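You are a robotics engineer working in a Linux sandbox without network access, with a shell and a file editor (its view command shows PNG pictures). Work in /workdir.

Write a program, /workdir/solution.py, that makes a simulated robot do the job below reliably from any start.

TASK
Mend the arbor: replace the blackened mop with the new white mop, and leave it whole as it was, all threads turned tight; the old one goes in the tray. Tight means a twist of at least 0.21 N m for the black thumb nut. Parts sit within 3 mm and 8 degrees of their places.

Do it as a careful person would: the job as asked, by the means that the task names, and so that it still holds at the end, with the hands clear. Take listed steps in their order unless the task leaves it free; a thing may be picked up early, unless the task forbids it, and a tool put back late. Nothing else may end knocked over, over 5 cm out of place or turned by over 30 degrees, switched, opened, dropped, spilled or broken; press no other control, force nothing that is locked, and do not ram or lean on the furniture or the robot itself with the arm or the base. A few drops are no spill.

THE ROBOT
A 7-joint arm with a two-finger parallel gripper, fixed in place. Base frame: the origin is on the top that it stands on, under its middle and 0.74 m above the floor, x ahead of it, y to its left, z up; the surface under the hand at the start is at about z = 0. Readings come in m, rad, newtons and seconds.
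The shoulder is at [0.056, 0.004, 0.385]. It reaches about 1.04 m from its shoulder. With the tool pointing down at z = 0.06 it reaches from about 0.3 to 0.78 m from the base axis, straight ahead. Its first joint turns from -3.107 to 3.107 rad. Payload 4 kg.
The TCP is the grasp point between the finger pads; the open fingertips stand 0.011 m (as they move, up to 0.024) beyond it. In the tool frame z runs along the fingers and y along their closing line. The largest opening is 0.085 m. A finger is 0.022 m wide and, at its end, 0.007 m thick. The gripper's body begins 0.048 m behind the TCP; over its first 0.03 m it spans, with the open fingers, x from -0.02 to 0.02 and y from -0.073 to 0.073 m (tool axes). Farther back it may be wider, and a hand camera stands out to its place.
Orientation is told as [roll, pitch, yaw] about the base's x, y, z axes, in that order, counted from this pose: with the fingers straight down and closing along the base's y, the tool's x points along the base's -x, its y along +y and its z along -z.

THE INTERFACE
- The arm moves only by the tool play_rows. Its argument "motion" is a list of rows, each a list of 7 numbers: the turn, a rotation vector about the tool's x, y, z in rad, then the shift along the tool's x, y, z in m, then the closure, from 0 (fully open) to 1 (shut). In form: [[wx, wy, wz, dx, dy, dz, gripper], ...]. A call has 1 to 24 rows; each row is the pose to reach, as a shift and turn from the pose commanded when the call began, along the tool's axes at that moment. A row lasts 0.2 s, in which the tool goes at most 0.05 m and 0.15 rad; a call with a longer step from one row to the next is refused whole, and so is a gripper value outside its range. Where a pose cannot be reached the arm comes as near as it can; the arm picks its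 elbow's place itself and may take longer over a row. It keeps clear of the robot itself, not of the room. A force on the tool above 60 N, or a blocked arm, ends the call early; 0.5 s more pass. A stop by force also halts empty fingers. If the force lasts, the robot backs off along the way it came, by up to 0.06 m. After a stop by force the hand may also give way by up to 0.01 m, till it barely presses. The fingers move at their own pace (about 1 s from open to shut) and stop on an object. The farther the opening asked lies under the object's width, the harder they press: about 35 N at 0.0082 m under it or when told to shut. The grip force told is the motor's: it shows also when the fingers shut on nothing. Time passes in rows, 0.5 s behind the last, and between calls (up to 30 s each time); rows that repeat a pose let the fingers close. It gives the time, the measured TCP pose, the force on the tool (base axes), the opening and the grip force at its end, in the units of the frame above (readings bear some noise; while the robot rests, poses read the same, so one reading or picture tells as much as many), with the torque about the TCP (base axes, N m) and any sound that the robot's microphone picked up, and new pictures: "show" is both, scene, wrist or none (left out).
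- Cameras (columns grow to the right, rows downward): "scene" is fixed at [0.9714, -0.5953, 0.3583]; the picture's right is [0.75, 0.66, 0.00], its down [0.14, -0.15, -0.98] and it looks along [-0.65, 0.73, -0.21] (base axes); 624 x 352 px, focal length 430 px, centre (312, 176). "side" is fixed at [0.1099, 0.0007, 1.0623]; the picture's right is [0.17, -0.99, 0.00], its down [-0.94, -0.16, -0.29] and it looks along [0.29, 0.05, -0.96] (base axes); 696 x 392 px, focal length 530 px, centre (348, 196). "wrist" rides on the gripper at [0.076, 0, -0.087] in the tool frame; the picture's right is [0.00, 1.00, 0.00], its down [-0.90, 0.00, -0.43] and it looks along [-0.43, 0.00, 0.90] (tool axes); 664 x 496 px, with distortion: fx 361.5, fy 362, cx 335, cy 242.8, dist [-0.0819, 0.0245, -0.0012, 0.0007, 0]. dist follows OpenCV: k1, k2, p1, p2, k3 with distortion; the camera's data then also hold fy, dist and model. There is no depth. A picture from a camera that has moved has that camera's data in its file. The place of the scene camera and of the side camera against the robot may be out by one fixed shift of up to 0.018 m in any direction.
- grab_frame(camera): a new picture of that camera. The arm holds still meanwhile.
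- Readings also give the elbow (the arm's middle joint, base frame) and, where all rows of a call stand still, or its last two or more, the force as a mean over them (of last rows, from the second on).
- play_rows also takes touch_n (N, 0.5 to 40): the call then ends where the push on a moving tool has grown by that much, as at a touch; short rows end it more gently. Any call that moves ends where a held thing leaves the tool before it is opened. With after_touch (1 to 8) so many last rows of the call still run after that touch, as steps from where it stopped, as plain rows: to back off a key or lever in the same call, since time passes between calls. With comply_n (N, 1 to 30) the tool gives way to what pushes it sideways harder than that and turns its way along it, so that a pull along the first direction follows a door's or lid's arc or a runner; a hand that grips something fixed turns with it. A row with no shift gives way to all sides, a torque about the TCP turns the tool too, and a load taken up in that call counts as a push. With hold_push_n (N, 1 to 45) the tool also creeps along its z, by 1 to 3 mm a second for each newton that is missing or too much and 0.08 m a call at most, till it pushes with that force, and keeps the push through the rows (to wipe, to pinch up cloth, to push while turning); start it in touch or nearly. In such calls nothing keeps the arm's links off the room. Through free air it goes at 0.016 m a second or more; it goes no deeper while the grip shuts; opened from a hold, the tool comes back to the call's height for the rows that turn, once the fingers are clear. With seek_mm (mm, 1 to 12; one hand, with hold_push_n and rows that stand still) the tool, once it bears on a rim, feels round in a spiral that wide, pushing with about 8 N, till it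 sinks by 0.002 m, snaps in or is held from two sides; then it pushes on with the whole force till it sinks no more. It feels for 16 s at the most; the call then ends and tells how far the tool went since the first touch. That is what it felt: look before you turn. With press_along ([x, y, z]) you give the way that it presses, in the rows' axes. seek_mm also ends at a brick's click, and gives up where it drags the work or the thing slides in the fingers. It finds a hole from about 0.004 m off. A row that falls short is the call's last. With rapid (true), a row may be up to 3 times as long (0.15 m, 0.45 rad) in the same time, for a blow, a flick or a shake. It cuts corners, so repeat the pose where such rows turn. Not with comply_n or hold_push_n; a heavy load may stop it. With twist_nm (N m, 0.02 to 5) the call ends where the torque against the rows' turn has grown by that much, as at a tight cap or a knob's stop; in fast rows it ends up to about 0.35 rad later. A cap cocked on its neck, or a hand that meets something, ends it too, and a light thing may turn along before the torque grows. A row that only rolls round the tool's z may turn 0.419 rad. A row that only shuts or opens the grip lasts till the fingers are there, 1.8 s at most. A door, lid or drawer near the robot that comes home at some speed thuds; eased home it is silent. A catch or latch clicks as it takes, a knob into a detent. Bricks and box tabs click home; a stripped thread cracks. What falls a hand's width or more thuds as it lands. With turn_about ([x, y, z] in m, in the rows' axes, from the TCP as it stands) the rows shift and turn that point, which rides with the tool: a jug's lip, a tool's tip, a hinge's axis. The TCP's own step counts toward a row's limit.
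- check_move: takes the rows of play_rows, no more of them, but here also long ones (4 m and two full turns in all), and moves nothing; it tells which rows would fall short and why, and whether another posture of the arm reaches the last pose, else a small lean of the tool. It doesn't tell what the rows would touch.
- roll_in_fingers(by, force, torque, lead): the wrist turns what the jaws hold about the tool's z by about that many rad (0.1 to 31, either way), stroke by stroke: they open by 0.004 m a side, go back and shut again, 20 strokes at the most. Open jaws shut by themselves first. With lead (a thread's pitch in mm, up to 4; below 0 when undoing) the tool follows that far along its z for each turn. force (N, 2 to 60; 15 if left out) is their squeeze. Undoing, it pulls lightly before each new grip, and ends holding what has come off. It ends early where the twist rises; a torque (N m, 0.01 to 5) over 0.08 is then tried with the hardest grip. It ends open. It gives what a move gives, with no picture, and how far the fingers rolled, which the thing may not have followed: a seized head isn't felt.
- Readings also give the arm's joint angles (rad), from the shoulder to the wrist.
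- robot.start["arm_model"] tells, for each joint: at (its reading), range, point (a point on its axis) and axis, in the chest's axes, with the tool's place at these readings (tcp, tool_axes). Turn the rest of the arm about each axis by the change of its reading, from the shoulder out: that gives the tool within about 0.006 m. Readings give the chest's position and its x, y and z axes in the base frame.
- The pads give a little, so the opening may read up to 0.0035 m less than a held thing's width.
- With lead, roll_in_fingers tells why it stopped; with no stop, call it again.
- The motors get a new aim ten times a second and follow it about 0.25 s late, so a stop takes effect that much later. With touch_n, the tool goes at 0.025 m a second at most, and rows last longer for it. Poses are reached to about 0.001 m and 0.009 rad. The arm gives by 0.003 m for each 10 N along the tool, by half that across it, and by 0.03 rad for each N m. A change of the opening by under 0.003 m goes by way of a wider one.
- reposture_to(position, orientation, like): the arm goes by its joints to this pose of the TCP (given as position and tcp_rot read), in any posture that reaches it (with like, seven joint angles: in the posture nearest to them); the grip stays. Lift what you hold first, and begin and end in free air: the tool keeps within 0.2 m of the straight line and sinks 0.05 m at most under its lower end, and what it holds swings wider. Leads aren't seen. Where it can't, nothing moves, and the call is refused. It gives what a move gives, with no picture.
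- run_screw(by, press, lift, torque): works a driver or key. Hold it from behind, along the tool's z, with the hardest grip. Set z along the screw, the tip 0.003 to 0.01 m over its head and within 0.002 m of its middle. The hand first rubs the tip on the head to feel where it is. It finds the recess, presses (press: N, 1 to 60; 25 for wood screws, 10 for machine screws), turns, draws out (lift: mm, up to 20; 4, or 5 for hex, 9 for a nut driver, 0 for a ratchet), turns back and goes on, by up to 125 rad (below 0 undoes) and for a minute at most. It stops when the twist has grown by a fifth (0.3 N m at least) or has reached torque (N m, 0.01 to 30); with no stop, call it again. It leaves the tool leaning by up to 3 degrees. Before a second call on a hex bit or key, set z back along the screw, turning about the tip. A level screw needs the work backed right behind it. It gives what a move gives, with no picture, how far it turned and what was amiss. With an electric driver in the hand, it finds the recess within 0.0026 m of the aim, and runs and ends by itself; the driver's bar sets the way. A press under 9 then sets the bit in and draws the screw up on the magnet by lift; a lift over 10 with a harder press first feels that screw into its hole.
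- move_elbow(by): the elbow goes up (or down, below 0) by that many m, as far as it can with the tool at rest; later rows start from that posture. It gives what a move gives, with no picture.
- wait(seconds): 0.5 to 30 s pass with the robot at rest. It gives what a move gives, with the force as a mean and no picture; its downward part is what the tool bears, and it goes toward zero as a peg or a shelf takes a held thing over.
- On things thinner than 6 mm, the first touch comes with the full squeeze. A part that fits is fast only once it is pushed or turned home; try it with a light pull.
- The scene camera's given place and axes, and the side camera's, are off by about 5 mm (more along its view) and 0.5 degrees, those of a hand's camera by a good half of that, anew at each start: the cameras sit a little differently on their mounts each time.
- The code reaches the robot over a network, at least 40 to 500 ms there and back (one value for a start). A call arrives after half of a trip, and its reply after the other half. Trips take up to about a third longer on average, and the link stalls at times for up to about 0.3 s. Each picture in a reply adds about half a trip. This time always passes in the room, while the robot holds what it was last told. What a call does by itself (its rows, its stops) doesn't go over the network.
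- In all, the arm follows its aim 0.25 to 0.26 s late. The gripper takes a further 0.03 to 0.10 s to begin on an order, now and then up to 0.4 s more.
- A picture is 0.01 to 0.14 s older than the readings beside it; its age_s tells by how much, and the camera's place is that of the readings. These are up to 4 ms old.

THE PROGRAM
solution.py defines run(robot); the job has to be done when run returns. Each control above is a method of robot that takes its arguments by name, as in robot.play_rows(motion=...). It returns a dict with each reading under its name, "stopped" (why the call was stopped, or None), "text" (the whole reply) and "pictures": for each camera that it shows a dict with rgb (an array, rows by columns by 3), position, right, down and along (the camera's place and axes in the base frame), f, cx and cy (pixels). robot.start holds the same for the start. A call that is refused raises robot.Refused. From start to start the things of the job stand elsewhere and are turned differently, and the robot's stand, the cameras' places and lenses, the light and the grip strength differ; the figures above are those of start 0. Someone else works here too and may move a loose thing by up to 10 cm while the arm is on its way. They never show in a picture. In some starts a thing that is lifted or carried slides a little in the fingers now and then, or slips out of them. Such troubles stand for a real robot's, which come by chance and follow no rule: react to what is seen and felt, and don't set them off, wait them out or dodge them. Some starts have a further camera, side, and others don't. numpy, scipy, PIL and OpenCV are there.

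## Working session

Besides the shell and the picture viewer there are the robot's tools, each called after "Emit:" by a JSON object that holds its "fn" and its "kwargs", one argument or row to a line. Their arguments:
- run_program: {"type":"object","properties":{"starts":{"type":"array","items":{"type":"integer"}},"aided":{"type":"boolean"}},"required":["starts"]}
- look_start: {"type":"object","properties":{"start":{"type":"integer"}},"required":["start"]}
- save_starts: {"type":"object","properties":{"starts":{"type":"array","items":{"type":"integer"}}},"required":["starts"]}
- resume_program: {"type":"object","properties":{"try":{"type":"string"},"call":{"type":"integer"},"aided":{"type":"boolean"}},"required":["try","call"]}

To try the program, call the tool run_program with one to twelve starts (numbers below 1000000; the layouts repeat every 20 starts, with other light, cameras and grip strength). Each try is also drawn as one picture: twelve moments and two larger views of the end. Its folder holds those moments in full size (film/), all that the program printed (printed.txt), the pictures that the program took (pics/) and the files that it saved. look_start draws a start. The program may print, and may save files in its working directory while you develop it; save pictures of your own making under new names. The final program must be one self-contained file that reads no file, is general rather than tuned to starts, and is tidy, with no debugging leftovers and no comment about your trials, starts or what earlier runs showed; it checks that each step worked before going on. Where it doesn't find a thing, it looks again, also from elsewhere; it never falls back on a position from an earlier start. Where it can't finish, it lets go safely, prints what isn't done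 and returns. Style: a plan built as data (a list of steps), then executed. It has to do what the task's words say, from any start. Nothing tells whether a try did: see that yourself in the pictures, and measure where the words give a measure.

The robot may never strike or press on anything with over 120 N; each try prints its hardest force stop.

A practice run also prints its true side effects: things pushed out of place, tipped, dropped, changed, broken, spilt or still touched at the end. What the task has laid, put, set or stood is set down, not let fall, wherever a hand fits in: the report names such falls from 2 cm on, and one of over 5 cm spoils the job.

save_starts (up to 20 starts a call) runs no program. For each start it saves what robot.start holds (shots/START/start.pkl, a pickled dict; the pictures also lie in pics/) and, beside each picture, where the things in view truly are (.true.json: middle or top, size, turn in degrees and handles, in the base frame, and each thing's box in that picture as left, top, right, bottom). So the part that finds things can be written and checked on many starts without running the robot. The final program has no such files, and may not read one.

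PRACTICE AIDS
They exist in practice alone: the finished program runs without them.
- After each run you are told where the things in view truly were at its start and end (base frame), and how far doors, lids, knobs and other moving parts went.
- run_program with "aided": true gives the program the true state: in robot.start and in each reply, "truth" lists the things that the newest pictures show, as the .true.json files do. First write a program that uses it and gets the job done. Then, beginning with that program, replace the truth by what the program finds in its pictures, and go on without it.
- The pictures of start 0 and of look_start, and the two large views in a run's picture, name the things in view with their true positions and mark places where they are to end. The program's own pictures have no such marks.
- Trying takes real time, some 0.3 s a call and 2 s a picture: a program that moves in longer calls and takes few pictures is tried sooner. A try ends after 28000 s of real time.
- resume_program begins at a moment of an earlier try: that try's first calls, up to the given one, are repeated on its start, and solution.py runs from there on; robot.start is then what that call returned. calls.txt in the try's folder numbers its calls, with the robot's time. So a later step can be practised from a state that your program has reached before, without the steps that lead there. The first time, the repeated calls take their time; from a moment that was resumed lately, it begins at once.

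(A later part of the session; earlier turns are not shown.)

```bash
cd /workdir && sed -n 1,520p solution.py
```

```text
"""Mend the arbor: swap the blackened mop for the white one and close the stack again.

Everything is found with the wrist camera. Lengths are in metres and angles in radians,
in the base frame. The place of a round part is the middle of its upper face.
"""
from collections import Counter, namedtuple
from contextlib import suppress
from itertools import product

import cv2
import numpy as np
from scipy import ndimage, optimize
from scipy.spatial import cKDTree
from scipy.spatial.transform import Rotation

UP = np.array([0.0, 0.0, 1.0])
TURN = 2 * np.pi


# ---------------------------------------------------------------- what the things are like

# A colour is a box in (brightness, redness, blueness), each a log against the table's grey.
Colour = namedtuple("Colour", "low high")
GREY = Colour((-0.70, -0.015, -0.02), (0.35, 0.013, 0.02))
GREEN = Colour((-1.30, -0.35, -0.22), (0.30, -0.11, -0.03))
RED = Colour((-1.60, 0.40, -0.30), (0.10, 1.50, 0.05))
BRASS = Colour((-1.00, 0.12, -1.30), (0.50, 0.50, -0.45))
CREAM = Colour((-0.15, 0.028, -0.11), (0.90, 0.075, -0.04))
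DARK = Colour((-2.20, 0.010, -0.17), (-0.30, 0.130, -0.02))
STEEL = Colour((-0.45, -0.010, -0.13), (0.90, 0.080, 0.03))
ANY_COLOUR = Colour((-9, -9, -9), (9, 9, 9))

# edges: radii of the circles on the upper face; face: the radius at which it has its colour;
# bite: how far the fingertips reach down its side.
Part = namedtuple("Part", "name radius height edges colour face bite")
NUT = Part("thumb nut", 0.0155, 0.014, (0.0155, 0.0055), DARK, 0.010, 0.0105)
FLANGE = Part("flange", 0.018, 0.010, (0.0178, 0.0057), STEEL, 0.012, 0.0078)
RED_MOP = Part("red mop", 0.025, 0.014, (0.0249, 0.0117, 0.0055), RED, 0.021, 0.011)
SPACER = Part("spacer", 0.011, 0.018, (0.0107, 0.0055), BRASS, 0.008, 0.013)
OLD_MOP = Part("blackened mop", 0.028, 0.016, (0.0279, 0.0117, 0.0055), DARK, 0.025, 0.012)
NEW_MOP = Part("white mop", 0.028, 0.016, (0.0279, 0.0117, 0.0055), CREAM, 0.018, 0.010)
YELLOW_MOP = Part("yellow mop", 0.026, 0.014, (0.0258,), BRASS, 0.018, 0.0)

STACK = (YELLOW_MOP, SPACER, OLD_MOP, SPACER, RED_MOP, FLANGE, NUT)
STACK_FOOT = 0.055
NUT_BOSS = 0.0095    # the radius of the step on the nut's lower face
SPINDLE_TOP, SPINDLE_TIP = 0.166, 0.0042
PITCH, THREAD_TURNS = 0.0015, 6.1
BLOCK_HALF, BLOCK_TOP = (0.065, 0.045), 0.028
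TRAY_HALF, TRAY_RIM, TRAY_FLOOR = (0.055, 0.055), 0.025, 0.004
LEAFLET_HALF, LEAFLET_TOP, LEAFLET_SLOPE = (0.21, 0.0965), 0.27, 0.5


def stack_top(stack):
    return STACK_FOOT + sum(part.height for part in stack)


def loose_rise(part):
    """How far above its seat a part rests when it is only slid onto the spindle."""
    return PITCH * THREAD_TURNS if part is NUT else 0.0


# A shape is a list of features: level patches, of which at least a share has their colour.
Feature = namedtuple("Feature", "share patches")
Patch = namedtuple("Patch", "colour z x0 x1 y0 y1")


def box_on_table(colour, z, half):
    """The shape of a coloured box with bare table round it."""
    x, y = np.add(half, 0.01)
    sides = [(-x, x, y, y + 0.02), (-x, x, -y - 0.02, -y), (x, x + 0.02, -y, y), (-x - 0.02, -x, -y, y)]
    return [Feature(1.0, [Patch(colour, z, -half[0], half[0], -half[1], half[1])]),
            Feature(0.7, [Patch(GREY, z, *side) for side in sides])]


def on_leaflet(colour, z, left, right):
    """The patch in which the leaflet's sloping board passes through the height z."""
    y = LEAFLET_SLOPE * z - LEAFLET_HALF[1]
    return Patch(colour, z, left, right, y - 0.005, y + 0.005)


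BLOCK_SHAPE = box_on_table(GREEN, 0.018, BLOCK_HALF)
ARBOR_SHAPE = BLOCK_SHAPE + [Feature(0.25, [Patch(RED, 0.130, -0.026, 0.026, -0.026, 0.026)])]
TRAY_SHAPE = box_on_table(RED, 0.013, TRAY_HALF)
LEAFLET_SHAPE = [
    Feature(0.7, [on_leaflet(CREAM, z, -0.21, 0.21) for z in (0.11, 0.17, 0.23)]),
    Feature(1.0, [on_leaflet(GREEN, z, 0.075, 0.165) for z in (0.025, 0.068)]),
    Feature(0.8, [on_leaflet(CREAM, z, *span) for z in (0.025, 0.068)
                  for span in ((0.0, 0.06), (0.18, 0.21))]),
    Feature(0.9, [Patch(GREY, 0.0, -0.05, 0.25, -0.135, -0.105), on_leaflet(GREY, 0.025, 0.22, 0.26)]),
]


# ---------------------------------------------------------------- geometry

Pose = namedtuple("Pose", "place yaw lean")
CAMERA_PLACE = np.array([0.0763, 0.0, -0.0865])     # in the tool frame
FINGER_HALF_WIDTH = 0.011


def axes(yaw, lean=0.0):
    """The tool's axes; a lean tips the fingers toward the camera's side."""
    return Rotation.from_euler("xyz", [0, lean, yaw]).as_matrix() @ np.diag([-1.0, 1.0, -1.0])


def heading(yaw):
    return np.array([np.cos(yaw), np.sin(yaw), 0.0])


def azimuth_of(place):
    return np.arctan2(place[1], place[0])


def outward_yaw(place):
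    """The yaw at which the camera is on the far side and the wrist mid-way in its range."""
    return azimuth_of(place) + np.pi


def at_height(place, z):
    return np.array([place[0], place[1], z])


def apart(a, b):
    """Level distance."""
    return np.linalg.norm((np.asarray(a) - b)[..., :2], axis=-1)


def unit(vectors):
    return vectors / np.linalg.norm(vectors, axis=-1, keepdims=True)


def at_radius(place, least, most, z):
    """The place brought within these distances of the robot's base, at a height."""
    return np.clip(apart(place, 0), least, most) * heading(azimuth_of(place)) + z * UP


def within(spot, half, points):
    """Whether the points are over the rectangle of this half size at a spot."""
    sides = np.array([heading(spot.yaw), heading(spot.yaw + TURN / 4)])
    return (abs((points - spot.place) @ sides.T) < half).all(-1)


def underside(part, upright):
    """How far a part reaches below its middle; `upright` is the cosine of its tilt."""
    return part.radius * np.sqrt(np.maximum(1 - upright ** 2, 0)) + part.height / 2 * abs(upright)


def ring(radius, count=32):
    angles = np.arange(count) * TURN / count
    return radius * np.column_stack([np.cos(angles), np.sin(angles), np.zeros(count)])


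def grid(middle, reach, step):
    """Level points about a middle, as (rows along y, columns along x, 3)."""
    ticks = step * np.arange(-round(reach / step), round(reach / step) + 1)
    x, y = np.meshgrid(ticks, ticks)
    return middle + np.stack([x, y, np.zeros_like(x)], -1)


def fingertip(width):
    """How far the fingertips stand beyond the TCP at this opening."""
    return np.interp(width, (0.021, 0.030, 0.042, 0.056, 0.0685, 0.085),
                     (0.0242, 0.0235, 0.0223, 0.0199, 0.0169, 0.011))


def finger_balls(width):
    """Balls (x, y, z, radius) in the tool frame that cover the fingers."""
    half, tip = width / 2, fingertip(width)
    finger = [(half + 0.005, tip - 0.006, 0.011), (half + 0.006, tip - 0.018, 0.012),
              (half + 0.008, tip - 0.032, 0.014), (half + 0.014, tip - 0.048, 0.018),
              (half / 2 + 0.034, -0.048, 0.017), (0.052, -0.068, 0.021)]
    return np.array([(0, side * y, z, r) for y, z, r in finger for side in (-1, 1)])


def hand_balls(width):
    """Balls that cover the fingers, the palm, the wrist and what is mounted on it."""
    body = [(0, 0, z, 0.047) for z in (-0.09, -0.14, -0.19, -0.24, -0.29)]
    mounted = [(0.08, 0, -0.10, 0.035), (-0.05, 0, -0.12, 0.03), (0.055, 0, -0.17, 0.05)]
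    return np.vstack([finger_balls(width), body, mounted])


# ---------------------------------------------------------------- pictures

def tints(rgb):
    """A picture as (brightness, redness, blueness) against the table, its coolest common colour."""
    red, green, blue = cv2.split(np.log(cv2.GaussianBlur(rgb.astype(np.float32), (0, 0), 0.8) + 4))
    image = np.dstack([green, red - green, blue - green])
    lit = image[::4, ::4][green[::4, ::4] > np.percentile(green, 30)]
    counts, reds, blues = np.histogram2d(lit[:, 1], lit[:, 2], 60, [(-0.3, 0.3)] * 2)
    counts = ndimage.gaussian_filter(counts, 1)
    votes = counts * (counts > 0.1 * counts.max()) * np.exp(30 * blues[1:])
    i, j = np.unravel_index(votes.argmax(), votes.shape)
    table = np.hypot(lit[:, 1] - reds[i] - 0.005, lit[:, 2] - blues[j] - 0.005) < 0.025
    return image - np.median(lit[table], axis=0)


def likeness(values, colour):
    """1 where the tints have the colour, fading to 0 just outside it."""
    beyond = np.maximum(np.float32(colour.low) - values, values - np.float32(colour.high))
    return np.clip(1 - (beyond / np.float32([0.1, 0.012, 0.012])).max(-1), 0, 1)


class View:
    """A wrist picture and where it was taken from."""

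    def __init__(self, picture, mount):
        given = np.column_stack([picture[k] for k in ("right", "down", "along")])
        self.given = np.array(picture["position"]), Rotation.from_matrix(given).as_matrix()
        self.focal = np.array([picture["f"], picture.get("fy", picture["f"])])
        self.centre = np.array([picture["cx"], picture["cy"]])
        self.dist = np.array(picture.get("dist", np.zeros(5)), float)
        self.correct(mount)
        self.tints = tints(picture["rgb"])
        self.open = np.ones(self.tints.shape[:2], np.float32)

    def hide(self, balls):
        """Leaves out of the view what these balls (x, y, z, radius) cover."""
        for ball in balls:
            outline = self.pixels(ball[:3] + ring(1.1 * ball[3], 16) @ self.axes.T)
            cv2.fillConvexPoly(self.open, outline.astype(np.int32), 0)
        return self

    def correct(self, mount):
        """Applies the camera's shift and turn on its mount (six numbers, in its own axes)."""
        place, given = self.given
        self.eye = place + given @ mount[:3]
        self.axes = given @ Rotation.from_rotvec(mount[3:]).as_matrix()

    def pixels(self, points):
        """Where base points (..., 3) show in the picture."""
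        d = (points - self.eye) @ self.axes
        x, y = np.moveaxis(np.clip(d[..., :2] / np.maximum(d[..., 2:], 1e-3), -1.6, 1.6), -1, 0)
        k1, k2, p1, p2, k3 = self.dist
        rr = x * x + y * y
        gain = 1 + rr * (k1 + rr * (k2 + rr * k3))
        bent = np.stack([x * gain + 2 * p1 * x * y + p2 * (rr + 2 * x * x),
                         y * gain + 2 * p2 * x * y + p1 * (rr + 2 * y * y)], -1)
        return bent * self.focal + self.centre

    def sample(self, image, points):
        """An image of this view at base points (rows, columns, 3); zero outside the picture."""
        return cv2.remap(image, self.pixels(points).astype(np.float32), None, cv2.INTER_LINEAR)

    def shows(self, colour):
        return likeness(cv2.blur(self.tints, (3, 3)), colour) * self.open


def coverage(views, colour, grids, unseen):
    """For each grid of points, the share of the views that see the colour there."""
    shown = [view.shows(colour) for view in views]
    for points in grids:
        seen = sum(view.sample(view.open, points) for view in views)
        told = sum(view.sample(image, points) for view, image in zip(views, shown))
        yield (told + unseen * np.maximum(1 - seen, 0)) / np.maximum(seen, 1)


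Spot = namedtuple("Spot", "place yaw score")


def find_shape(views, shape, near, reach, step, turn):
    """The spot within reach of `near` where the views best show a shape that repeats by `turn`."""
    patches = [patch for feature in shape for patch in feature.patches]
    size = max(np.hypot(max(-p.x0, p.x1), max(-p.y0, p.y1)) for p in patches)
    cells, kernel = grid(at_height(near, 0), reach + size, step), grid(np.zeros(3), size, step)
    layers = {}
    for colour in {p.colour for p in patches}:
        heights = sorted({p.z for p in patches if p.colour == colour})
        found = coverage(views, colour, [cells + z * UP for z in heights], unseen=0.1)
        layers.update({(colour, z): layer for z, layer in zip(heights, found)})
    allowed = (apart(cells, near) <= reach) & (apart(cells, 0) < 0.95)
    best = Spot(None, 0.0, -1.0)
    for yaw in np.arange(0, turn, np.radians(5)):
        x, y = kernel @ heading(yaw), kernel @ heading(yaw + TURN / 4)
        score = 1.0
        for feature in shape:
            masks = {}
            for p in feature.patches:
                inside = (np.clip(np.minimum(x - p.x0, p.x1 - x) / step + 0.5, 0, 1)
                          * np.clip(np.minimum(y - p.y0, p.y1 - y) / step + 0.5, 0, 1))
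                masks[p[:2]] = masks.get(p[:2], 0) + inside / inside.sum()
            share = sum(cv2.filter2D(layers[key], -1, mask) for key, mask in masks.items())
            score = score * np.minimum(share / len(feature.patches) / feature.share, 1)
        score = cv2.GaussianBlur(score, (0, 0), 0.005 / step) * allowed
        if score.max() > best.score:
            best = Spot(cells.reshape(-1, 3)[score.argmax()], yaw, float(score.max()))
    return best


def find_wall(views, leaflet):
    """A spot at the foot of the wall, which runs along the table's side behind the leaflet."""
    cells = grid(leaflet.place, 0.8, 0.01)
    bare = ndimage.binary_opening(next(coverage(views, GREY, [cells], 0.0)) > 0.55, iterations=2)
    patches = ndimage.label(bare)[0]
    table = cells[patches == np.bincount(patches[bare]).argmax()] - leaflet.place
    skew = np.radians(cv2.minAreaRect(np.float32(table[:, :2]))[2]) - leaflet.yaw
    yaw = leaflet.yaw + (skew + TURN / 8) % (TURN / 4) - TURN / 8
    back = heading(yaw + TURN / 4)
    return Spot(leaflet.place + max((table @ back).max(), LEAFLET_HALF[1]) * back, yaw, leaflet.score)


def edge_contrast(view, circles, centres, gap):
    """From 0 to 1, how plainly the view shows the circles (radius, rise) about each centre."""
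    total = 0
    for radius, rise in circles:
        inner, outer = (view.sample(view.tints, centres[:, None] + ring(r, 24) + rise * UP)
                        for r in (radius - gap, radius + gap))
        change = np.linalg.norm(inner - outer, axis=-1)
        total += (change / (change + 0.15)).mean(1)
    return total / len(circles)


def fit_circles(view, circles, centre):
    """Refines the centre of level circles from their edges.

    Also gives by what share they look too large, and the share of their length that fits.
    """
    spokes = ring(1.0, 64)
    scale = 0.0
    for window in (0.0018, 0.0010):
        offsets = np.linspace(-window, window, 25)
        terms, misses, weights = [], [], []
        for radius, rise in circles:
            points = spokes[:, None] * (radius * (1 + scale) + offsets)[:, None]
            profile = view.sample(view.tints, centre + rise * UP + points)
            in_sight = view.sample(view.open, centre + rise * UP + points).min(1)
            slope = np.linalg.norm(ndimage.gaussian_filter1d(
                profile, 0.0003 / (offsets[1] - offsets[0]), axis=1, order=1, mode="nearest"), axis=-1)
            peak, change = slope.argmax(1), slope.sum(1)
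            terms.append(np.column_stack([spokes[:, :2], np.full(len(spokes), radius)]))
            misses.append(offsets[peak])
            weights.append(in_sight * change / (change + 0.1) * (abs(peak - 12) < 10))
        terms, misses, weights = map(np.concatenate, (terms, misses, weights))
        fix = np.zeros(3)
        for spread in (0.001, 0.0006, 0.0004, 0.0003):
            trust = np.sqrt(weights / (1 + ((misses - terms @ fix) / spread) ** 2))
            fix = np.linalg.lstsq(terms * trust[:, None], misses * trust, rcond=None)[0]
        centre, scale = centre + at_height(fix, 0), scale + fix[2]
    return centre, scale, float(np.mean((weights > 0.4) & (abs(misses - terms @ fix) < 0.0005)))


Sighting = namedtuple("Sighting", "place quality")


def find_part(view, part, near, reach, more=(), enough=0.33):
    """A part lying flat within reach of `near` and at its height, or None.

    `more` are further circles (radius, rise) that go with it; `enough` is the least quality.
    """
    circles = [(radius, 0.0) for radius in part.edges] + list(more)
    step = 0.001 if reach < 0.03 else 0.002
    face = np.float32(abs(apart(grid(np.zeros(3), part.face, step), 0) - part.face) < 0.6 * step)
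    cells = grid(near, reach + part.face, step)
    coloured = view.sample(likeness(view.tints, part.colour) * view.open, cells)
    share = cv2.filter2D(coloured, -1, face / face.sum())
    likely = (share > 0.4) & (apart(cells, near) <= reach)
    if not likely.any():
        return None
    centres, share = cells[likely], share[likely]
    contrast = np.concatenate([edge_contrast(view, circles, some, step)
                               for some in np.array_split(centres, len(centres) // 4000 + 1)])
    best = np.argmax(contrast * np.sqrt(share))
    place, scale, fit = fit_circles(view, circles, centres[best])
    quality = float(contrast[best] * fit)
    return Sighting(place, quality) if quality > enough and abs(scale) < 0.09 else None


def find_stack(view, stack, rise, near, reach, enough=0.33):
    """The top part of a stack, `rise` above its seat: by itself, the part under it and the spindle."""
    top, z = stack[-1], stack_top(stack) + rise
    more = [(SPINDLE_TIP, SPINDLE_TOP - z)] if z < SPINDLE_TOP else []
    if stack[-2].radius > top.radius + 0.005:
        more.append((stack[-2].edges[0], -top.height))
    return find_part(view, top, at_height(near, z), reach, more, enough)


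def shows_something(view, place, radius):
    """Whether anything with sharp edges, unlike a shadow, is so near a place."""
    cells = grid(place, radius, 0.001)
    slope = np.gradient(cv2.GaussianBlur(view.sample(view.tints, cells), (0, 0), 1), axis=(0, 1))
    in_sight = ndimage.minimum_filter(view.sample(view.open, cells), 9) > 0.99
    sharp = (np.linalg.norm(slope, axis=(0, 3)) > 0.1) & in_sight & (apart(cells, place) < radius)
    return sharp.mean() > 0.01


def shows_boss(view, place):
    """Whether the nut at this place has its stepped face up."""
    face = np.stack([place + ring(NUT_BOSS + off) for off in np.linspace(-0.002, 0.002, 9)])
    return np.ptp(view.sample(view.tints, face)[..., 0], axis=0).mean() > 0.08


# A part in any attitude: its middle, and the pole, which is the way its hole points.
Solid = namedtuple("Solid", "middle pole score")
RIM = ring(1.0, 32)[1::2]
OUTLINE = np.vstack([RIM + np.outer(np.sign(RIM[:, 1]), UP),
                     [(x, 0, z) for x in (-1, 1) for z in (-0.6, 0, 0.6)]])


def solid_match(view, coloured, part, middles, poles, gap):
    """For each middle and pole, how well the view shows the part there, and how much of it is in sight."""
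    sight = unit(middles - view.eye)
    facing = np.sum(poles * sight, axis=1)
    poles = poles * -np.sign(facing)[:, None]
    across = unit(np.cross(poles, sight))
    frames = np.stack([across, np.cross(across, poles), poles], axis=1)

    def at(image, points):
        return view.sample(image, middles[:, None] + points @ frames)

    def contrast(inner, outer):
        change = np.linalg.norm(at(view.tints, inner) - at(view.tints, outer), axis=-1)
        return change / (change + 0.15)

    size = np.array([part.edges[0], part.edges[0], part.height / 2])
    seen = at(view.open, OUTLINE * size)
    outline = (contrast(OUTLINE * (size - gap), OUTLINE * (size + gap)) * seen).mean(1)
    face = contrast(*(np.vstack([RIM[::2] * (radius + off) + size * UP for radius in part.edges[1:]])
                      for off in (-gap, gap))).mean(1) * seen.mean(1)
    colour = (at(coloured, OUTLINE * [part.face, part.face, size[2] - 0.003]).mean(1)
              * (1 - at(coloured, OUTLINE * (size + 0.005)).mean(1)) ** 2)
    weight = np.minimum(1.5 * abs(facing), 1)
    return (outline + weight * face) / (1 + weight) * (0.3 + 0.7 * colour), seen.mean(1)


def find_solid(views, part, rests):
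    """The part resting on one of these points: the best of many guesses, bettered round by round."""
    random, count, kept = np.random.default_rng(0), 12000, 120
    coloured = [view.shows(part.colour) * (1 - view.shows(GREY)) for view in views]
    poles = unit(random.normal(size=(count, 3)) + np.outer(random.random(count) < 0.3, 20 * UP))
    middles = (random.choice(rests, count) + random.normal(0, 0.001, (count, 3))
               + np.outer(underside(part, poles[:, 2]), UP))
    for spread in np.geomspace(1, 0.1, 14):
        match, seen = np.sum([solid_match(view, image, part, middles, poles, 0.0003 + 0.0022 * spread)
                              for view, image in zip(views, coloured)], axis=0)
        score = match / np.maximum(seen, 2.0)
        best = np.tile(np.argsort(-score)[:kept], 10)
        noise = random.normal(0, spread, (2, len(best), 3))
        noise[:, :kept] = 0
        middles, poles = middles[best] + 0.003 * noise[0], unit(poles[best] + 0.25 * noise[1])
    return Solid(middles[0], poles[0] * np.sign(poles[0, 2]), float(score.max()))


def solve_mount(sightings):
    """The camera's shift and turn on its mount, from still things seen from several sides.

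    `sightings` has a list of (view, place seen) for each thing.
    """
    pixels = [[view.pixels(place) for view, place in seen] for seen in sightings]

    def misses(guess):
        rows = [guess[:3] / 0.003 * 0.3, guess[3:6] / 0.006 * 0.3]
        for seen, marks, xy in zip(sightings, pixels, guess[6:].reshape(-1, 2)):
            for (view, place), mark in zip(seen, marks):
                view.correct(guess[:6])
                rows.append(view.pixels(at_height(xy, place[2])) - mark)
        return np.concatenate(rows)

    first = np.concatenate([np.zeros(6)] + [seen[-1][1][:2] for seen in sightings])
    return optimize.least_squares(misses, first, loss="soft_l1", f_scale=0.6, x_scale=0.001).x[:6]


# ---------------------------------------------------------------- the arm

FREE_AIR = 0.2      # above this height of the TCP, the hand is clear of the arbor
ELBOW_GAP = 0.10    # the elbow comes no nearer to the wall
ELBOW_SWING = 0.05  # and goes at most about so far in one row


class Trouble(Exception):
    """Something didn't go as planned; the step may be tried again."""


def closure_for(width):
    return float(np.clip((0.0852 - width) / 0.0855, 0, 1))


def between(start, goal, step, turn_step=0.14):
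    """The poses from one to another, without the first, on an arc round the robot's base."""
    a, b = np.array([(azimuth_of(pose.place), apart(pose.place, 0), pose.place[2], pose.yaw, pose.lean)
                     for pose in (start, goal)])
    length = np.linalg.norm((b - a)[:3] * [max(a[1], b[1]), 1, 1])
    count = int(np.ceil(max(length / step, np.linalg.norm((b - a)[3:]) / turn_step, 1)))
    return [Pose(radius * heading(azimuth) + z * UP, yaw, lean)
            for azimuth, radius, z, yaw, lean in np.linspace(a, b, count + 1)[1:]]


class Arm:
    """Moves the arm in poses of the base frame.

    Rows count from the pose last commanded, so that pose is kept here. The arm ends a little
    off it after a fast move and close to it after a slow one.
    """

    def __init__(self, robot, wall_gap):
        self.robot, self.reading, self.wall_gap = robot, robot.start, wall_gap
        self.closure = 0.0
        self.pose = Pose(self.place, self.reading["tcp_rot"][2], 0.0)
        self.adrift = True
        self.camera_errors = []

    @property
    def place(self):
        return np.array(self.reading["position"])

    @property
    def axes(self):
        return Rotation.from_euler("xyz", self.reading["tcp_rot"]).as_matrix() @ axes(0.0)

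    @property
    def width(self):
        return self.reading["width"]

    @property
    def elbow_room(self):
        return self.wall_gap(self.reading["elbow"]) - ELBOW_GAP

    def picture(self):
        """A wrist picture, with the steady error taken out of the camera's given place."""
        picture = self.robot.grab_frame(camera="wrist")["pictures"]["wrist"]
        self.camera_errors.append(picture["position"] - self.place - self.axes @ CAMERA_PLACE)
        return {**picture, "position": picture["position"] - np.median(self.camera_errors, axis=0)}
```

```bash
cd /workdir && sed -n 520,1000p solution.py
```

```text
        return {**picture, "position": picture["position"] - np.median(self.camera_errors, axis=0)}

    def rows(self, poses):
        back, rows, turn = axes(self.pose.yaw, self.pose.lean).T, [], np.zeros(3)
        for pose in poses:
            short = Rotation.from_matrix(back @ axes(pose.yaw, pose.lean)).as_rotvec()
            long = short * (1 - TURN / max(np.linalg.norm(short), 1e-9))
            turn = short if np.linalg.norm(short - turn) <= np.linalg.norm(long - turn) + 1e-6 else long
            rows.append(np.hstack([turn, back @ (pose.place - self.pose.place), self.closure]).tolist())
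        return rows

    def reaches(self, poses):
        """Whether the arm can go through these poses from where it is."""
        way = [self.pose]
        for pose in poses:
            way += between(way[-1], pose, 0.2, 0.8)
        return "every row is in reach" in self.robot.check_move(motion=self.rows(way[1:25]))["text"]

    def move(self, goal, step=0.04, turn_step=0.14, **limit):
        """Goes straight to a pose. Returns True if the limit given (touch_n, twist_nm) ended it.

        Turning or leaning the hand swings the elbow aside, so near the wall it goes in pieces.
        """
        poses = between(self.pose, goal, step, turn_step)
        while poses:
            room, swings = self.elbow_room, self.pose.lean or self.pose.place[2] > FREE_AIR
            count = int(np.clip(room / ELBOW_SWING, 1, 24)) if swings and not limit else 24
            some, poses = poses[:count], poses[count:]
            self.reading = self.robot.play_rows(motion=self.rows(some), **limit)
            why = self.reading["stopped"]
            if not why and "out of reach" in self.reading["text"]:
                why = "fell short of a pose"
            if not why:
                self.pose = some[-1]
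                self.mind_wall(room)
            elif "touch_n" in limit and "row's line" in self.reading["text"]:
                line = some[-1].place - self.pose.place
                gone = (self.place - self.pose.place) @ line / (line @ line)
                self.pose = self.pose._replace(place=self.pose.place + gone * line)
                return True
            else:
                self.adopt_reading([self.pose] + some)
                if "twist_nm" in limit and "torque grew" in why:
                    return True
                raise Trouble(f"the arm {why}")
        return False

    def mind_wall(self, room_before):
        """Raises an elbow that is closing in on the wall, and stops if that doesn't help."""
        if self.elbow_room < min(room_before - 0.005, ELBOW_SWING) and self.pose.place[2] > FREE_AIR:
            self.reading = self.robot.move_elbow(by=0.2)
        if self.elbow_room < min(room_before - 0.005, 0):
            raise Trouble("the elbow came too near the wall")

    def adopt_reading(self, way):
        """After a stop somewhere on this way, the measured pose counts as commanded."""
        pose = min(way, key=lambda p: np.linalg.norm(axes(p.yaw, p.lean) - self.axes))
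        off = (self.reading["tcp_rot"][2] - pose.yaw + np.pi) % TURN - np.pi
        self.pose, self.adrift = Pose(self.place, pose.yaw + off, pose.lean), True

    def lift_to(self, z, step=0.04, **limit):
        return self.move(self.pose._replace(place=at_height(self.pose.place, z)), step, **limit)

    def feel_to(self, z, newtons):
        """Goes slowly up or down. Returns True if it met something on the way."""
        return self.lift_to(z, 0.005, touch_n=newtons)

    def screw(self, axis, angle, turn_step=0.4, **limit):
        """Turns about an upright axis and follows the thread: a positive angle undoes."""
        z = self.pose.place[2] + PITCH * angle / TURN
        return self.move(Pose(at_height(axis, z), self.pose.yaw + angle, 0.0), 1.0, turn_step, **limit)

    def seek(self, mm):
        """Feels round for the hole of a held part that bears on the spindle, and pushes it on."""
        self.reading = self.robot.play_rows(motion=self.rows([self.pose] * 3), hold_push_n=6, seek_mm=mm)
        self.adopt_reading([self.pose])

    def set_fingers(self, width):
        self.closure = closure_for(width)
        self.reading = self.robot.play_rows(motion=self.rows([self.pose]))

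    def rest(self):
        self.reading = self.robot.wait(seconds=0.5)

    def reposture(self, pose, like=None):
        """Goes to a pose by the joints, which also makes the commanded pose known exactly."""
        like = like or [azimuth_of(pose.place), 0.6, 0.0, 1.1, 0.0, 1.4, pose.yaw - outward_yaw(pose.place)]
        self.reading = self.robot.reposture_to(
            position=pose.place.tolist(), like=[float(angle) for angle in like],
            orientation=[0.0, float(pose.lean), float((pose.yaw + np.pi) % TURN - np.pi)])
        self.pose, self.adrift = pose, False
        if self.reading["stopped"]:
            self.adopt_reading([pose])
            raise Trouble(f"the arm {self.reading['stopped']}")

    def anchor(self):
        """In free air, makes the commanded pose known again after a stop."""
        if self.adrift:
            self.reposture(self.pose, like=list(self.reading["joint angles"]))

    def raise_elbow(self):
        """Brings the elbow back over the arm if turning the hand has swung it aside."""
        side = heading(outward_yaw(self.pose.place) + TURN / 4)
        if abs(side @ self.reading["elbow"]) > 0.09:
            self.reading = self.robot.move_elbow(by=0.2)


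# ---------------------------------------------------------------- what is known of the bench

def box_points(spot, half, top, hollow):
    """The sides of a box on the table and, unless it is hollow, its top."""
    ticks = np.linspace(-1, 1, 21)
    return np.array([spot.place + x * half[0] * heading(spot.yaw) + y * half[1] * heading(spot.yaw + TURN / 4)
                     + z * UP for x in ticks for y in ticks for z in (top / 3, 2 * top / 3, top)
                     if max(abs(x), abs(y)) == 1 or (z == top and not hollow)])


def leaflet_points(spot):
    """The leaflet's board and the strut behind it."""
    along, back = heading(spot.yaw), heading(spot.yaw + TURN / 4)
    half, depth = LEAFLET_HALF
    peak = LEAFLET_SLOPE * LEAFLET_TOP - depth
    return np.array([spot.place + x * along + y * back + z * UP
                     for x in np.linspace(-half, half, 29) for z in np.linspace(0, LEAFLET_TOP, 19)
                     for y in (LEAFLET_SLOPE * z - depth, depth + (peak - depth) * z / LEAFLET_TOP)])


def wall_points(spot):
    return np.array([spot.place + x * heading(spot.yaw) + z * UP
                     for x in np.linspace(-0.75, 0.75, 51) for z in np.linspace(0, 0.6, 21)])


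class Bench:
    """Where the things were last seen: a loose part is either lying flat, or astray near a place."""

    def __init__(self):
        self.arbor = self.tray = self.leaflet = self.wall = None
        self.stack = list(STACK)
        self.nut_rise = 0.0
        self.lying, self.astray = {}, {}
        self.overview = []

    def push(self, part):
        """Notes that a part has been slid onto the spindle."""
        self.stack.append(part)
        self.nut_rise = loose_rise(part)

    @property
    def rise(self):
        """How far the top part of the stack is above its seat."""
        return self.nut_rise if self.stack[-1] is NUT else 0.0

    @property
    def top(self):
        return at_height(self.arbor.place, stack_top(self.stack) + self.rise)

    def in_tray(self, points):
        return within(self.tray, TRAY_HALF, points)

    def off_leaflet(self, points):
        """Whether the points are clear of the leaflet, whose drawings look like the parts."""
        return not self.leaflet or ~within(self.leaflet, LEAFLET_HALF, points)

    def wall_gap(self, points):
        return (self.wall.place - points) @ heading(self.wall.yaw + TURN / 4) if self.wall else np.inf

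    def off_wall(self, place, gap):
        """The place, moved out from the wall if it is nearer to it than the gap."""
        lack = gap - self.wall_gap(place)
        return place - lack * heading(self.wall.yaw + TURN / 4) if lack > 0 else place

    def ground(self, points):
        """The points under these on the table, the block or the tray's floor."""
        z = BLOCK_TOP * within(self.arbor, BLOCK_HALF, points) + TRAY_FLOOR * self.in_tray(points)
        return points * (1 - UP) + np.multiply.outer(z, UP)

    def stack_balls(self):
        """Balls (x, y, z, radius) that cover what is on the spindle."""
        return np.array([[*self.arbor.place[:2], z, 0.028]
                         for z in np.arange(0.06, stack_top(self.stack), 0.015)])

    def solids(self, without=()):
        """Points on everything that the hand must keep off."""
        clouds = {part: np.vstack([place + ring(part.radius, 16), place])
                  for part, place in self.lying.items()}
        if self.arbor:
            clouds["arbor"] = np.vstack(
                [box_points(self.arbor, BLOCK_HALF, BLOCK_TOP, hollow=False)]
                + [at_height(self.arbor.place, z) + ring(0.028, 16)
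                   for z in np.arange(0.04, stack_top(self.stack) + 0.005, 0.01)]
                + [[at_height(self.arbor.place, z)] for z in np.linspace(0.09, SPINDLE_TOP, 9)])
        if self.tray:
            clouds["tray"] = box_points(self.tray, TRAY_HALF, TRAY_RIM, hollow=True)
        if self.leaflet:
            clouds["leaflet"] = np.vstack([leaflet_points(self.leaflet), wall_points(self.wall)])
        return cKDTree(np.vstack([[-UP]] + [c for name, c in clouds.items() if name not in without]))

    def parking_place(self):
        """A place on bare table near the arbor with room for the hand."""
        step = 0.005
        cells = grid(at_height(self.arbor.place, 0), 0.36, step)
        bare = ndimage.median_filter(next(coverage(self.overview, GREY, [cells], 0.0)), 3) > 0.55
        room = np.minimum(ndimage.distance_transform_edt(np.pad(bare, 1))[1:-1, 1:-1] * step,
                          self.solids().query(cells + 0.02 * UP)[0])
        headroom = self.solids().query(cells + 0.13 * UP)[0]
        lack = (np.maximum(0.07 - room, 0) + np.maximum(0.12 - headroom, 0)
                + np.maximum(abs(apart(cells, 0) - 0.53) - 0.14, 0))
        cost = np.where(room > 0.04, apart(cells, self.arbor.place) + 8 * lack, np.inf)
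        if not np.isfinite(cost.min()):
            raise Trouble("no free place was seen on the table")
        return cells.reshape(-1, 3)[cost.argmin()]

    def likely_rests(self, views, part, near):
        """Points where the views show a part's colour and nothing else is known to be."""
        step = 0.003
        cells = self.ground(grid(near, 0.4, step))
        coloured, bare = (next(coverage(views, colour, [cells + 0.75 * part.height * UP], 0.0))
                          for colour in (part.colour, GREY))
        likely = ndimage.uniform_filter(coloured * (1 - bare), round(2 * part.radius / step)) > 0.15
        likely &= (apart(cells, self.arbor.place) > 0.025) & (self.wall_gap(cells) > 0.03)
        for other, place in self.lying.items():
            likely &= apart(cells, place) > other.radius
        return cells[likely & self.off_leaflet(cells)]


def clearance(solids, poses, width):
    """The least gap between the hand, in any of these poses, and the solids."""
    balls = hand_balls(width)
    centres = np.array([pose.place + balls[:, :3] @ axes(pose.yaw, pose.lean).T for pose in poses])
    return float((solids.query(centres)[0] - balls[:, 3]).min())


# ---------------------------------------------------------------- the job

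SURVEY_HEIGHT = 0.42
HOVER = 0.21                # a held part passes over the spindle at this height of the TCP
LOW_LOOK = 0.09
WALL_GAP = 0.18             # so far from the wall, the hand can turn round
PLAY = 0.018                # the fingers come down so much wider than a part
LOOK_BACK = 0.045           # the hand stands back so far to see past what it holds
DEEP_LEAN = 0.6             # keeps the palm off the spindle while the fingers reach the old mop
LEANS = (-0.65, -0.3, 0.0, 0.3, 0.6, 0.95)      # at any of these the hand clears the table
LOWEST_ON_SPINDLE = 0.1175  # the upright palm meets the spindle at this height of the TCP
RUNNING_TWIST, FINAL_TWIST, PROOF_TWIST, STUCK_TWIST = 0.17, 0.36, 0.30, 0.7
LIFTING_PULL = 9            # more than this, in newtons, means that a part has caught
TRIES = 8

# width: of the part between the fingers; lean: of the hand when it sets the part down;
# offset: from the TCP to the part's place, in the tool's axes.
Grasp = namedtuple("Grasp", "part width lean offset")


def planned_grasp(part):
    width = 2 * part.radius
    if part is OLD_MOP:
        return Grasp(part, width, DEEP_LEAN, axes(0.0, DEEP_LEAN).T @ [-0.003, 0.0, -0.0083])
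    return Grasp(part, width, 0.0, np.array([0.0, 0.0, fingertip(width) - part.bite]))


NUT_GRASP = planned_grasp(NUT)


def pose_for(grasp, place, yaw):
    """The pose in which this grasp has its part at the place."""
    return Pose(place - axes(yaw, grasp.lean) @ grasp.offset, yaw, grasp.lean)


def pinch_pose(middle, width, floor, yaw, lean):
    """The pose with the pads at a part's middle, as far as their corners stay over the floor."""
    along = axes(yaw, lean)[:, 2]
    tip = middle + 0.005 * along
    short = max(floor + 0.002 + FINGER_HALF_WIDTH * abs(np.sin(lean)) - tip[2], 0.0)
    tip = tip + short * (UP - 0.5 * np.sign(lean) * heading(yaw))
    return Pose(tip - fingertip(width) * along, yaw, lean)


def pinches(part, solid, floor):
    """The ways (awkwardness, pose, grasp) to pinch a part that lies in any attitude.

    Held across its diameter, it is turned toward lying flat by a new lean of the hand.
    Held across its faces, it can only be moved to a place with more room.
    """
    middle, pole, _ = solid
    turns = (azimuth_of(pole) - azimuth_of(middle) + np.arange(24) * TURN / 24) % TURN - np.pi
    for turn, lean, aside in product(turns[abs(turns) < 2.5], LEANS, (0.0, -0.005, 0.005)):
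        yaw = outward_yaw(middle) + turn
        crosswise = abs(pole @ heading(yaw + TURN / 4))
        if crosswise < 0.2:
            tilt = np.arctan2(pole @ heading(yaw), pole[2])
            wanted = lean - np.clip(tilt, -TURN / 4, TURN / 4)
            release = np.clip(wanted, LEANS[0], LEANS[-1])
            width, upright = 2 * part.radius, np.cos(tilt + release - lean)
            awkward = 0.015 * abs(wanted - release)
        elif crosswise > 0.9:
            width, upright, release, awkward = part.height, pole[2], lean, 0.12 - 0.1 * crosswise
        else:
            continue
        pose = pinch_pose(middle + aside * heading(yaw), width, floor, yaw, lean)
        offset = (axes(yaw, lean).T @ (middle - pose.place)
                  + (part.height - underside(part, upright)) * axes(0.0, release)[2])
        awkward += 0.003 * abs(lean) + 0.001 * abs(abs(turn) - 1.2) + 1.2 * abs(aside)
        yield awkward, pose, Grasp(part, width, release, offset)


def look_pose(pose, z, back=LOOK_BACK):
    return pose._replace(place=at_height(pose.place + back * heading(pose.yaw), z))


class Job:
    """The steps of the plan and the skills that they are made of."""

    def __init__(self, robot):
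        self.bench = Bench()
        self.arm = Arm(robot, self.bench.wall_gap)
        self.troubles = (Trouble, robot.Refused)
        self.mount = np.zeros(6)
        self.held = None
        self.misses = Counter()

    # ---- moving and looking

    def look(self, picture=None):
        """A view without the fingers and what they hold."""
        balls = finger_balls(self.arm.width)
        if self.held:
            part = self.held.part
            middle = self.held.offset - self.arm.axes[2] * part.height / 2
            balls = np.vstack([balls, [*middle, np.hypot(part.radius, part.height / 2)]])
        balls[:, :3] = self.arm.place + balls[:, :3] @ self.arm.axes.T
        return View(picture or self.arm.picture(), self.mount).hide(balls)

    def grips(self, grasp):
        return abs(self.arm.width - grasp.width) < 0.004

    def check_held(self):
        if self.held and not self.grips(self.held):
            raise Trouble(f"the {self.held.part.name} isn't between the fingers")

    def travel(self, goal):
        """Goes up, across by the lowest way that is free and in reach, and down."""
        arm, solids = self.arm, self.bench.solids()
        for heights in sorted(product((HOVER, 0.28, 0.36), repeat=2), key=sum):
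            start, end = (look_pose(p, max(z, p.place[2]), 0.0) for p, z in zip((arm.pose, goal), heights))
            ends = min(clearance(solids, [pose], arm.width) for pose in (start, end))
            if (clearance(solids, between(start, end, 0.02), arm.width) > min(ends - 0.003, 0.025)
                    and (max(heights) == HOVER or arm.reaches([start, end]))):
                break
        for pose in (start, end, goal):
            if np.abs(np.hstack(pose) - np.hstack(arm.pose)).max() > 1e-4:
                arm.move(pose)
                self.check_held()
            if pose is start:
                arm.anchor()

    def rise_over(self, place):
        """Goes high above a place and into the usual posture, with the elbow up."""
        arm = self.arm
        if arm.pose.place[2] < HOVER - 0.01:
            arm.lift_to(HOVER)
        if arm.pose.place[2] < 0.34:
            ways_up = [Pose(at_radius(arm.pose.place, least, 0.67, 0.35), arm.pose.yaw, lean)
                       for lean in (0.0, arm.pose.lean) for least in (0.42, 0.55, 0.0)]
            solids = self.bench.solids()
            ways_up.sort(key=lambda pose: max(-clearance(solids, between(arm.pose, pose, 0.02), arm.width), 0))
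            arm.move(next((pose for pose in ways_up if arm.reaches([pose])), ways_up[0]))
        place = self.bench.off_wall(at_radius(place, 0.42, 0.58, SURVEY_HEIGHT), WALL_GAP)
        arm.reposture(Pose(place, outward_yaw(place), 0.0))

    def best_way(self, part, options):
        """The choice of the best option (gap, awkwardness, way, choice) that is free and in reach."""
        def cost(option):
            gap, awkward, (*_, pose), _ = option
            elbow = pose.place - 0.6 * axes(pose.yaw, pose.lean)[:, 2]  # it tends into line with the hand
            return awkward - gap + 0.1 * max(0.2 - self.bench.wall_gap(elbow), 0)

        here = look_pose(self.arm.pose, max(HOVER, self.arm.pose.place[2]), 0.0)
        for gap, _, way, choice in sorted(options, key=cost):
            if gap > -0.005 and self.arm.reaches([here] + way):
                return choice
        raise Trouble(f"the hand has no room or reach for the {part.name}")

    def choose_yaw(self, grasp, place, without, back=LOOK_BACK):
        """The yaw for working at a place: clear of the other things, in reach, easy on the wrist."""
        easiest = 1.2 if grasp.lean else 0.0    # leaning outward would fold the wrist straight
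        solids, width = self.bench.solids(without), grasp.width + 0.02
        options = []
        for turn in np.linspace(-2.4, 2.4, 17):
            pose = pose_for(grasp, place, outward_yaw(place) + turn)
            above, low = look_pose(pose, HOVER, 0.0), look_pose(pose, max(LOW_LOOK, pose.place[2]))
            way = [look_pose(pose, HOVER, back), above, low if pose.place[2] < LOW_LOOK else above, pose]
            gap = clearance(solids, way + [low] + between(above, pose, 0.02), width)
            options.append((min(gap, 0.03), 0.003 * abs(abs(turn) - easiest), way, pose.yaw))
        return self.best_way(grasp.part, options)

    def nut_sweep(self):
        """The lowest and highest yaw between which the hand can turn round the nut."""
        top, solids = at_height(self.bench.top, stack_top(STACK)), self.bench.solids(without=["arbor"])
        yaws = outward_yaw(top) + np.linspace(-2.25, 2.25, 31)
        gaps = np.array([clearance(solids, [Pose(top + 0.012 * UP, yaw, 0.0)], 0.045) for yaw in yaws])
        runs = ndimage.label(gaps >= min(0.015, np.median(gaps)))[0]
        longest = yaws[runs == np.bincount(runs)[1:].argmax() + 1]
        return longest[0], longest[-1]

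    # ---- finding things

    def views_round(self, place):
        """Three views from high above a place, with the hand turned between them."""
        self.rise_over(place)
        pose, views = self.arm.pose, []
        for turn in (0.0, -2.0, 2.0):
            self.arm.move(pose._replace(yaw=pose.yaw + turn), 1.0, 0.4)
            views.append(self.look())
        return views

    def find_arbor(self):
        """Finds the arbor roughly, from where the hand starts or else from places ahead of the robot."""
        for azimuth in (None, 0.0, 0.5, -0.3):
            views = [self.look()] if azimuth is None else self.views_round(0.4 * heading(azimuth))
            spot = find_shape(views, ARBOR_SHAPE, self.arm.place, 0.7, 0.007, np.pi)
            if spot.score > 0.25:
                self.bench.arbor = spot
                return
        raise Trouble("the arbor wasn't found")

    def survey(self):
        """Finds the arbor, the tray, the leaflet and the lying parts; looks further afield if it must."""
        bench, views = self.bench, []
        centre, wanted = bench.arbor.place, list(bench.lying)
        for aside in (np.zeros(3), *-ring(0.2, 4)):
            views += self.views_round(centre + aside)
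            if not bench.overview:
                leaflet = find_shape(views, LEAFLET_SHAPE, centre, 0.7, 0.01, TURN)
                if leaflet.score > 0.12:
                    bench.leaflet, bench.wall = leaflet, find_wall(views, leaflet)
            arbor = find_shape(views, BLOCK_SHAPE, bench.arbor.place, 0.16, 0.004, np.pi)
            tray = find_shape(views, TRAY_SHAPE, centre, 0.6, 0.006, TURN / 4)
            found = arbor.score > 0.33 and tray.score > 0.4
            if found:
                bench.arbor, bench.tray = arbor, tray
                wanted = [part for part in wanted if not self.spot_part(views, part)]
                if not wanted:
                    break
        if not found:
            raise Trouble("the arbor and the tray weren't both found")
        bench.overview = views
        for part in wanted:
            bench.astray[part] = bench.lying.pop(part)
        if wanted:
            raise Trouble("not seen lying flat: " + ", ".join(part.name for part in wanted))

    def spot_part(self, views, part):
        """Looks in the views for a part lying flat, first near where it was last known to be."""
        bench = self.bench
        near = at_height(bench.lying[part], part.height)
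        for reach in (0.14, 0.55):
            seen = [s for s in (find_part(view, part, near, reach) for view in views) if s]
            seen = [s for s in seen if apart(s.place, bench.arbor.place) > 0.05
                    and bench.off_leaflet(s.place)]
            agreeing = max(([s for s in seen if apart(s.place, one.place) < 0.014] for one in seen),
                           key=lambda group: sum(s.quality for s in group), default=[])
            if len(agreeing) > 1:
                place = np.mean([s.place for s in agreeing], axis=0)
                bench.lying[part] = place + TRAY_FLOOR * UP * bench.in_tray(place)
                return True
        return False

    def see_stack(self, yaw):
        """Looks at the spindle from close by and notes where it is. Returns the picture."""
        bench = self.bench
        for _ in range(3):
            self.travel(look_pose(Pose(bench.top, yaw, 0.0), HOVER))
            picture = self.arm.picture()
            view = self.look(picture)
            seen = find_stack(view, bench.stack, bench.rise, bench.top, 0.02)
            if seen:
                bench.arbor = bench.arbor._replace(place=at_height(seen.place, 0))
                return picture
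            block = find_shape([view], BLOCK_SHAPE, bench.top, 0.14, 0.004, np.pi)
            if block.score < 0.2 or apart(block.place, bench.top) < 0.015:
                break
            bench.arbor = block
```

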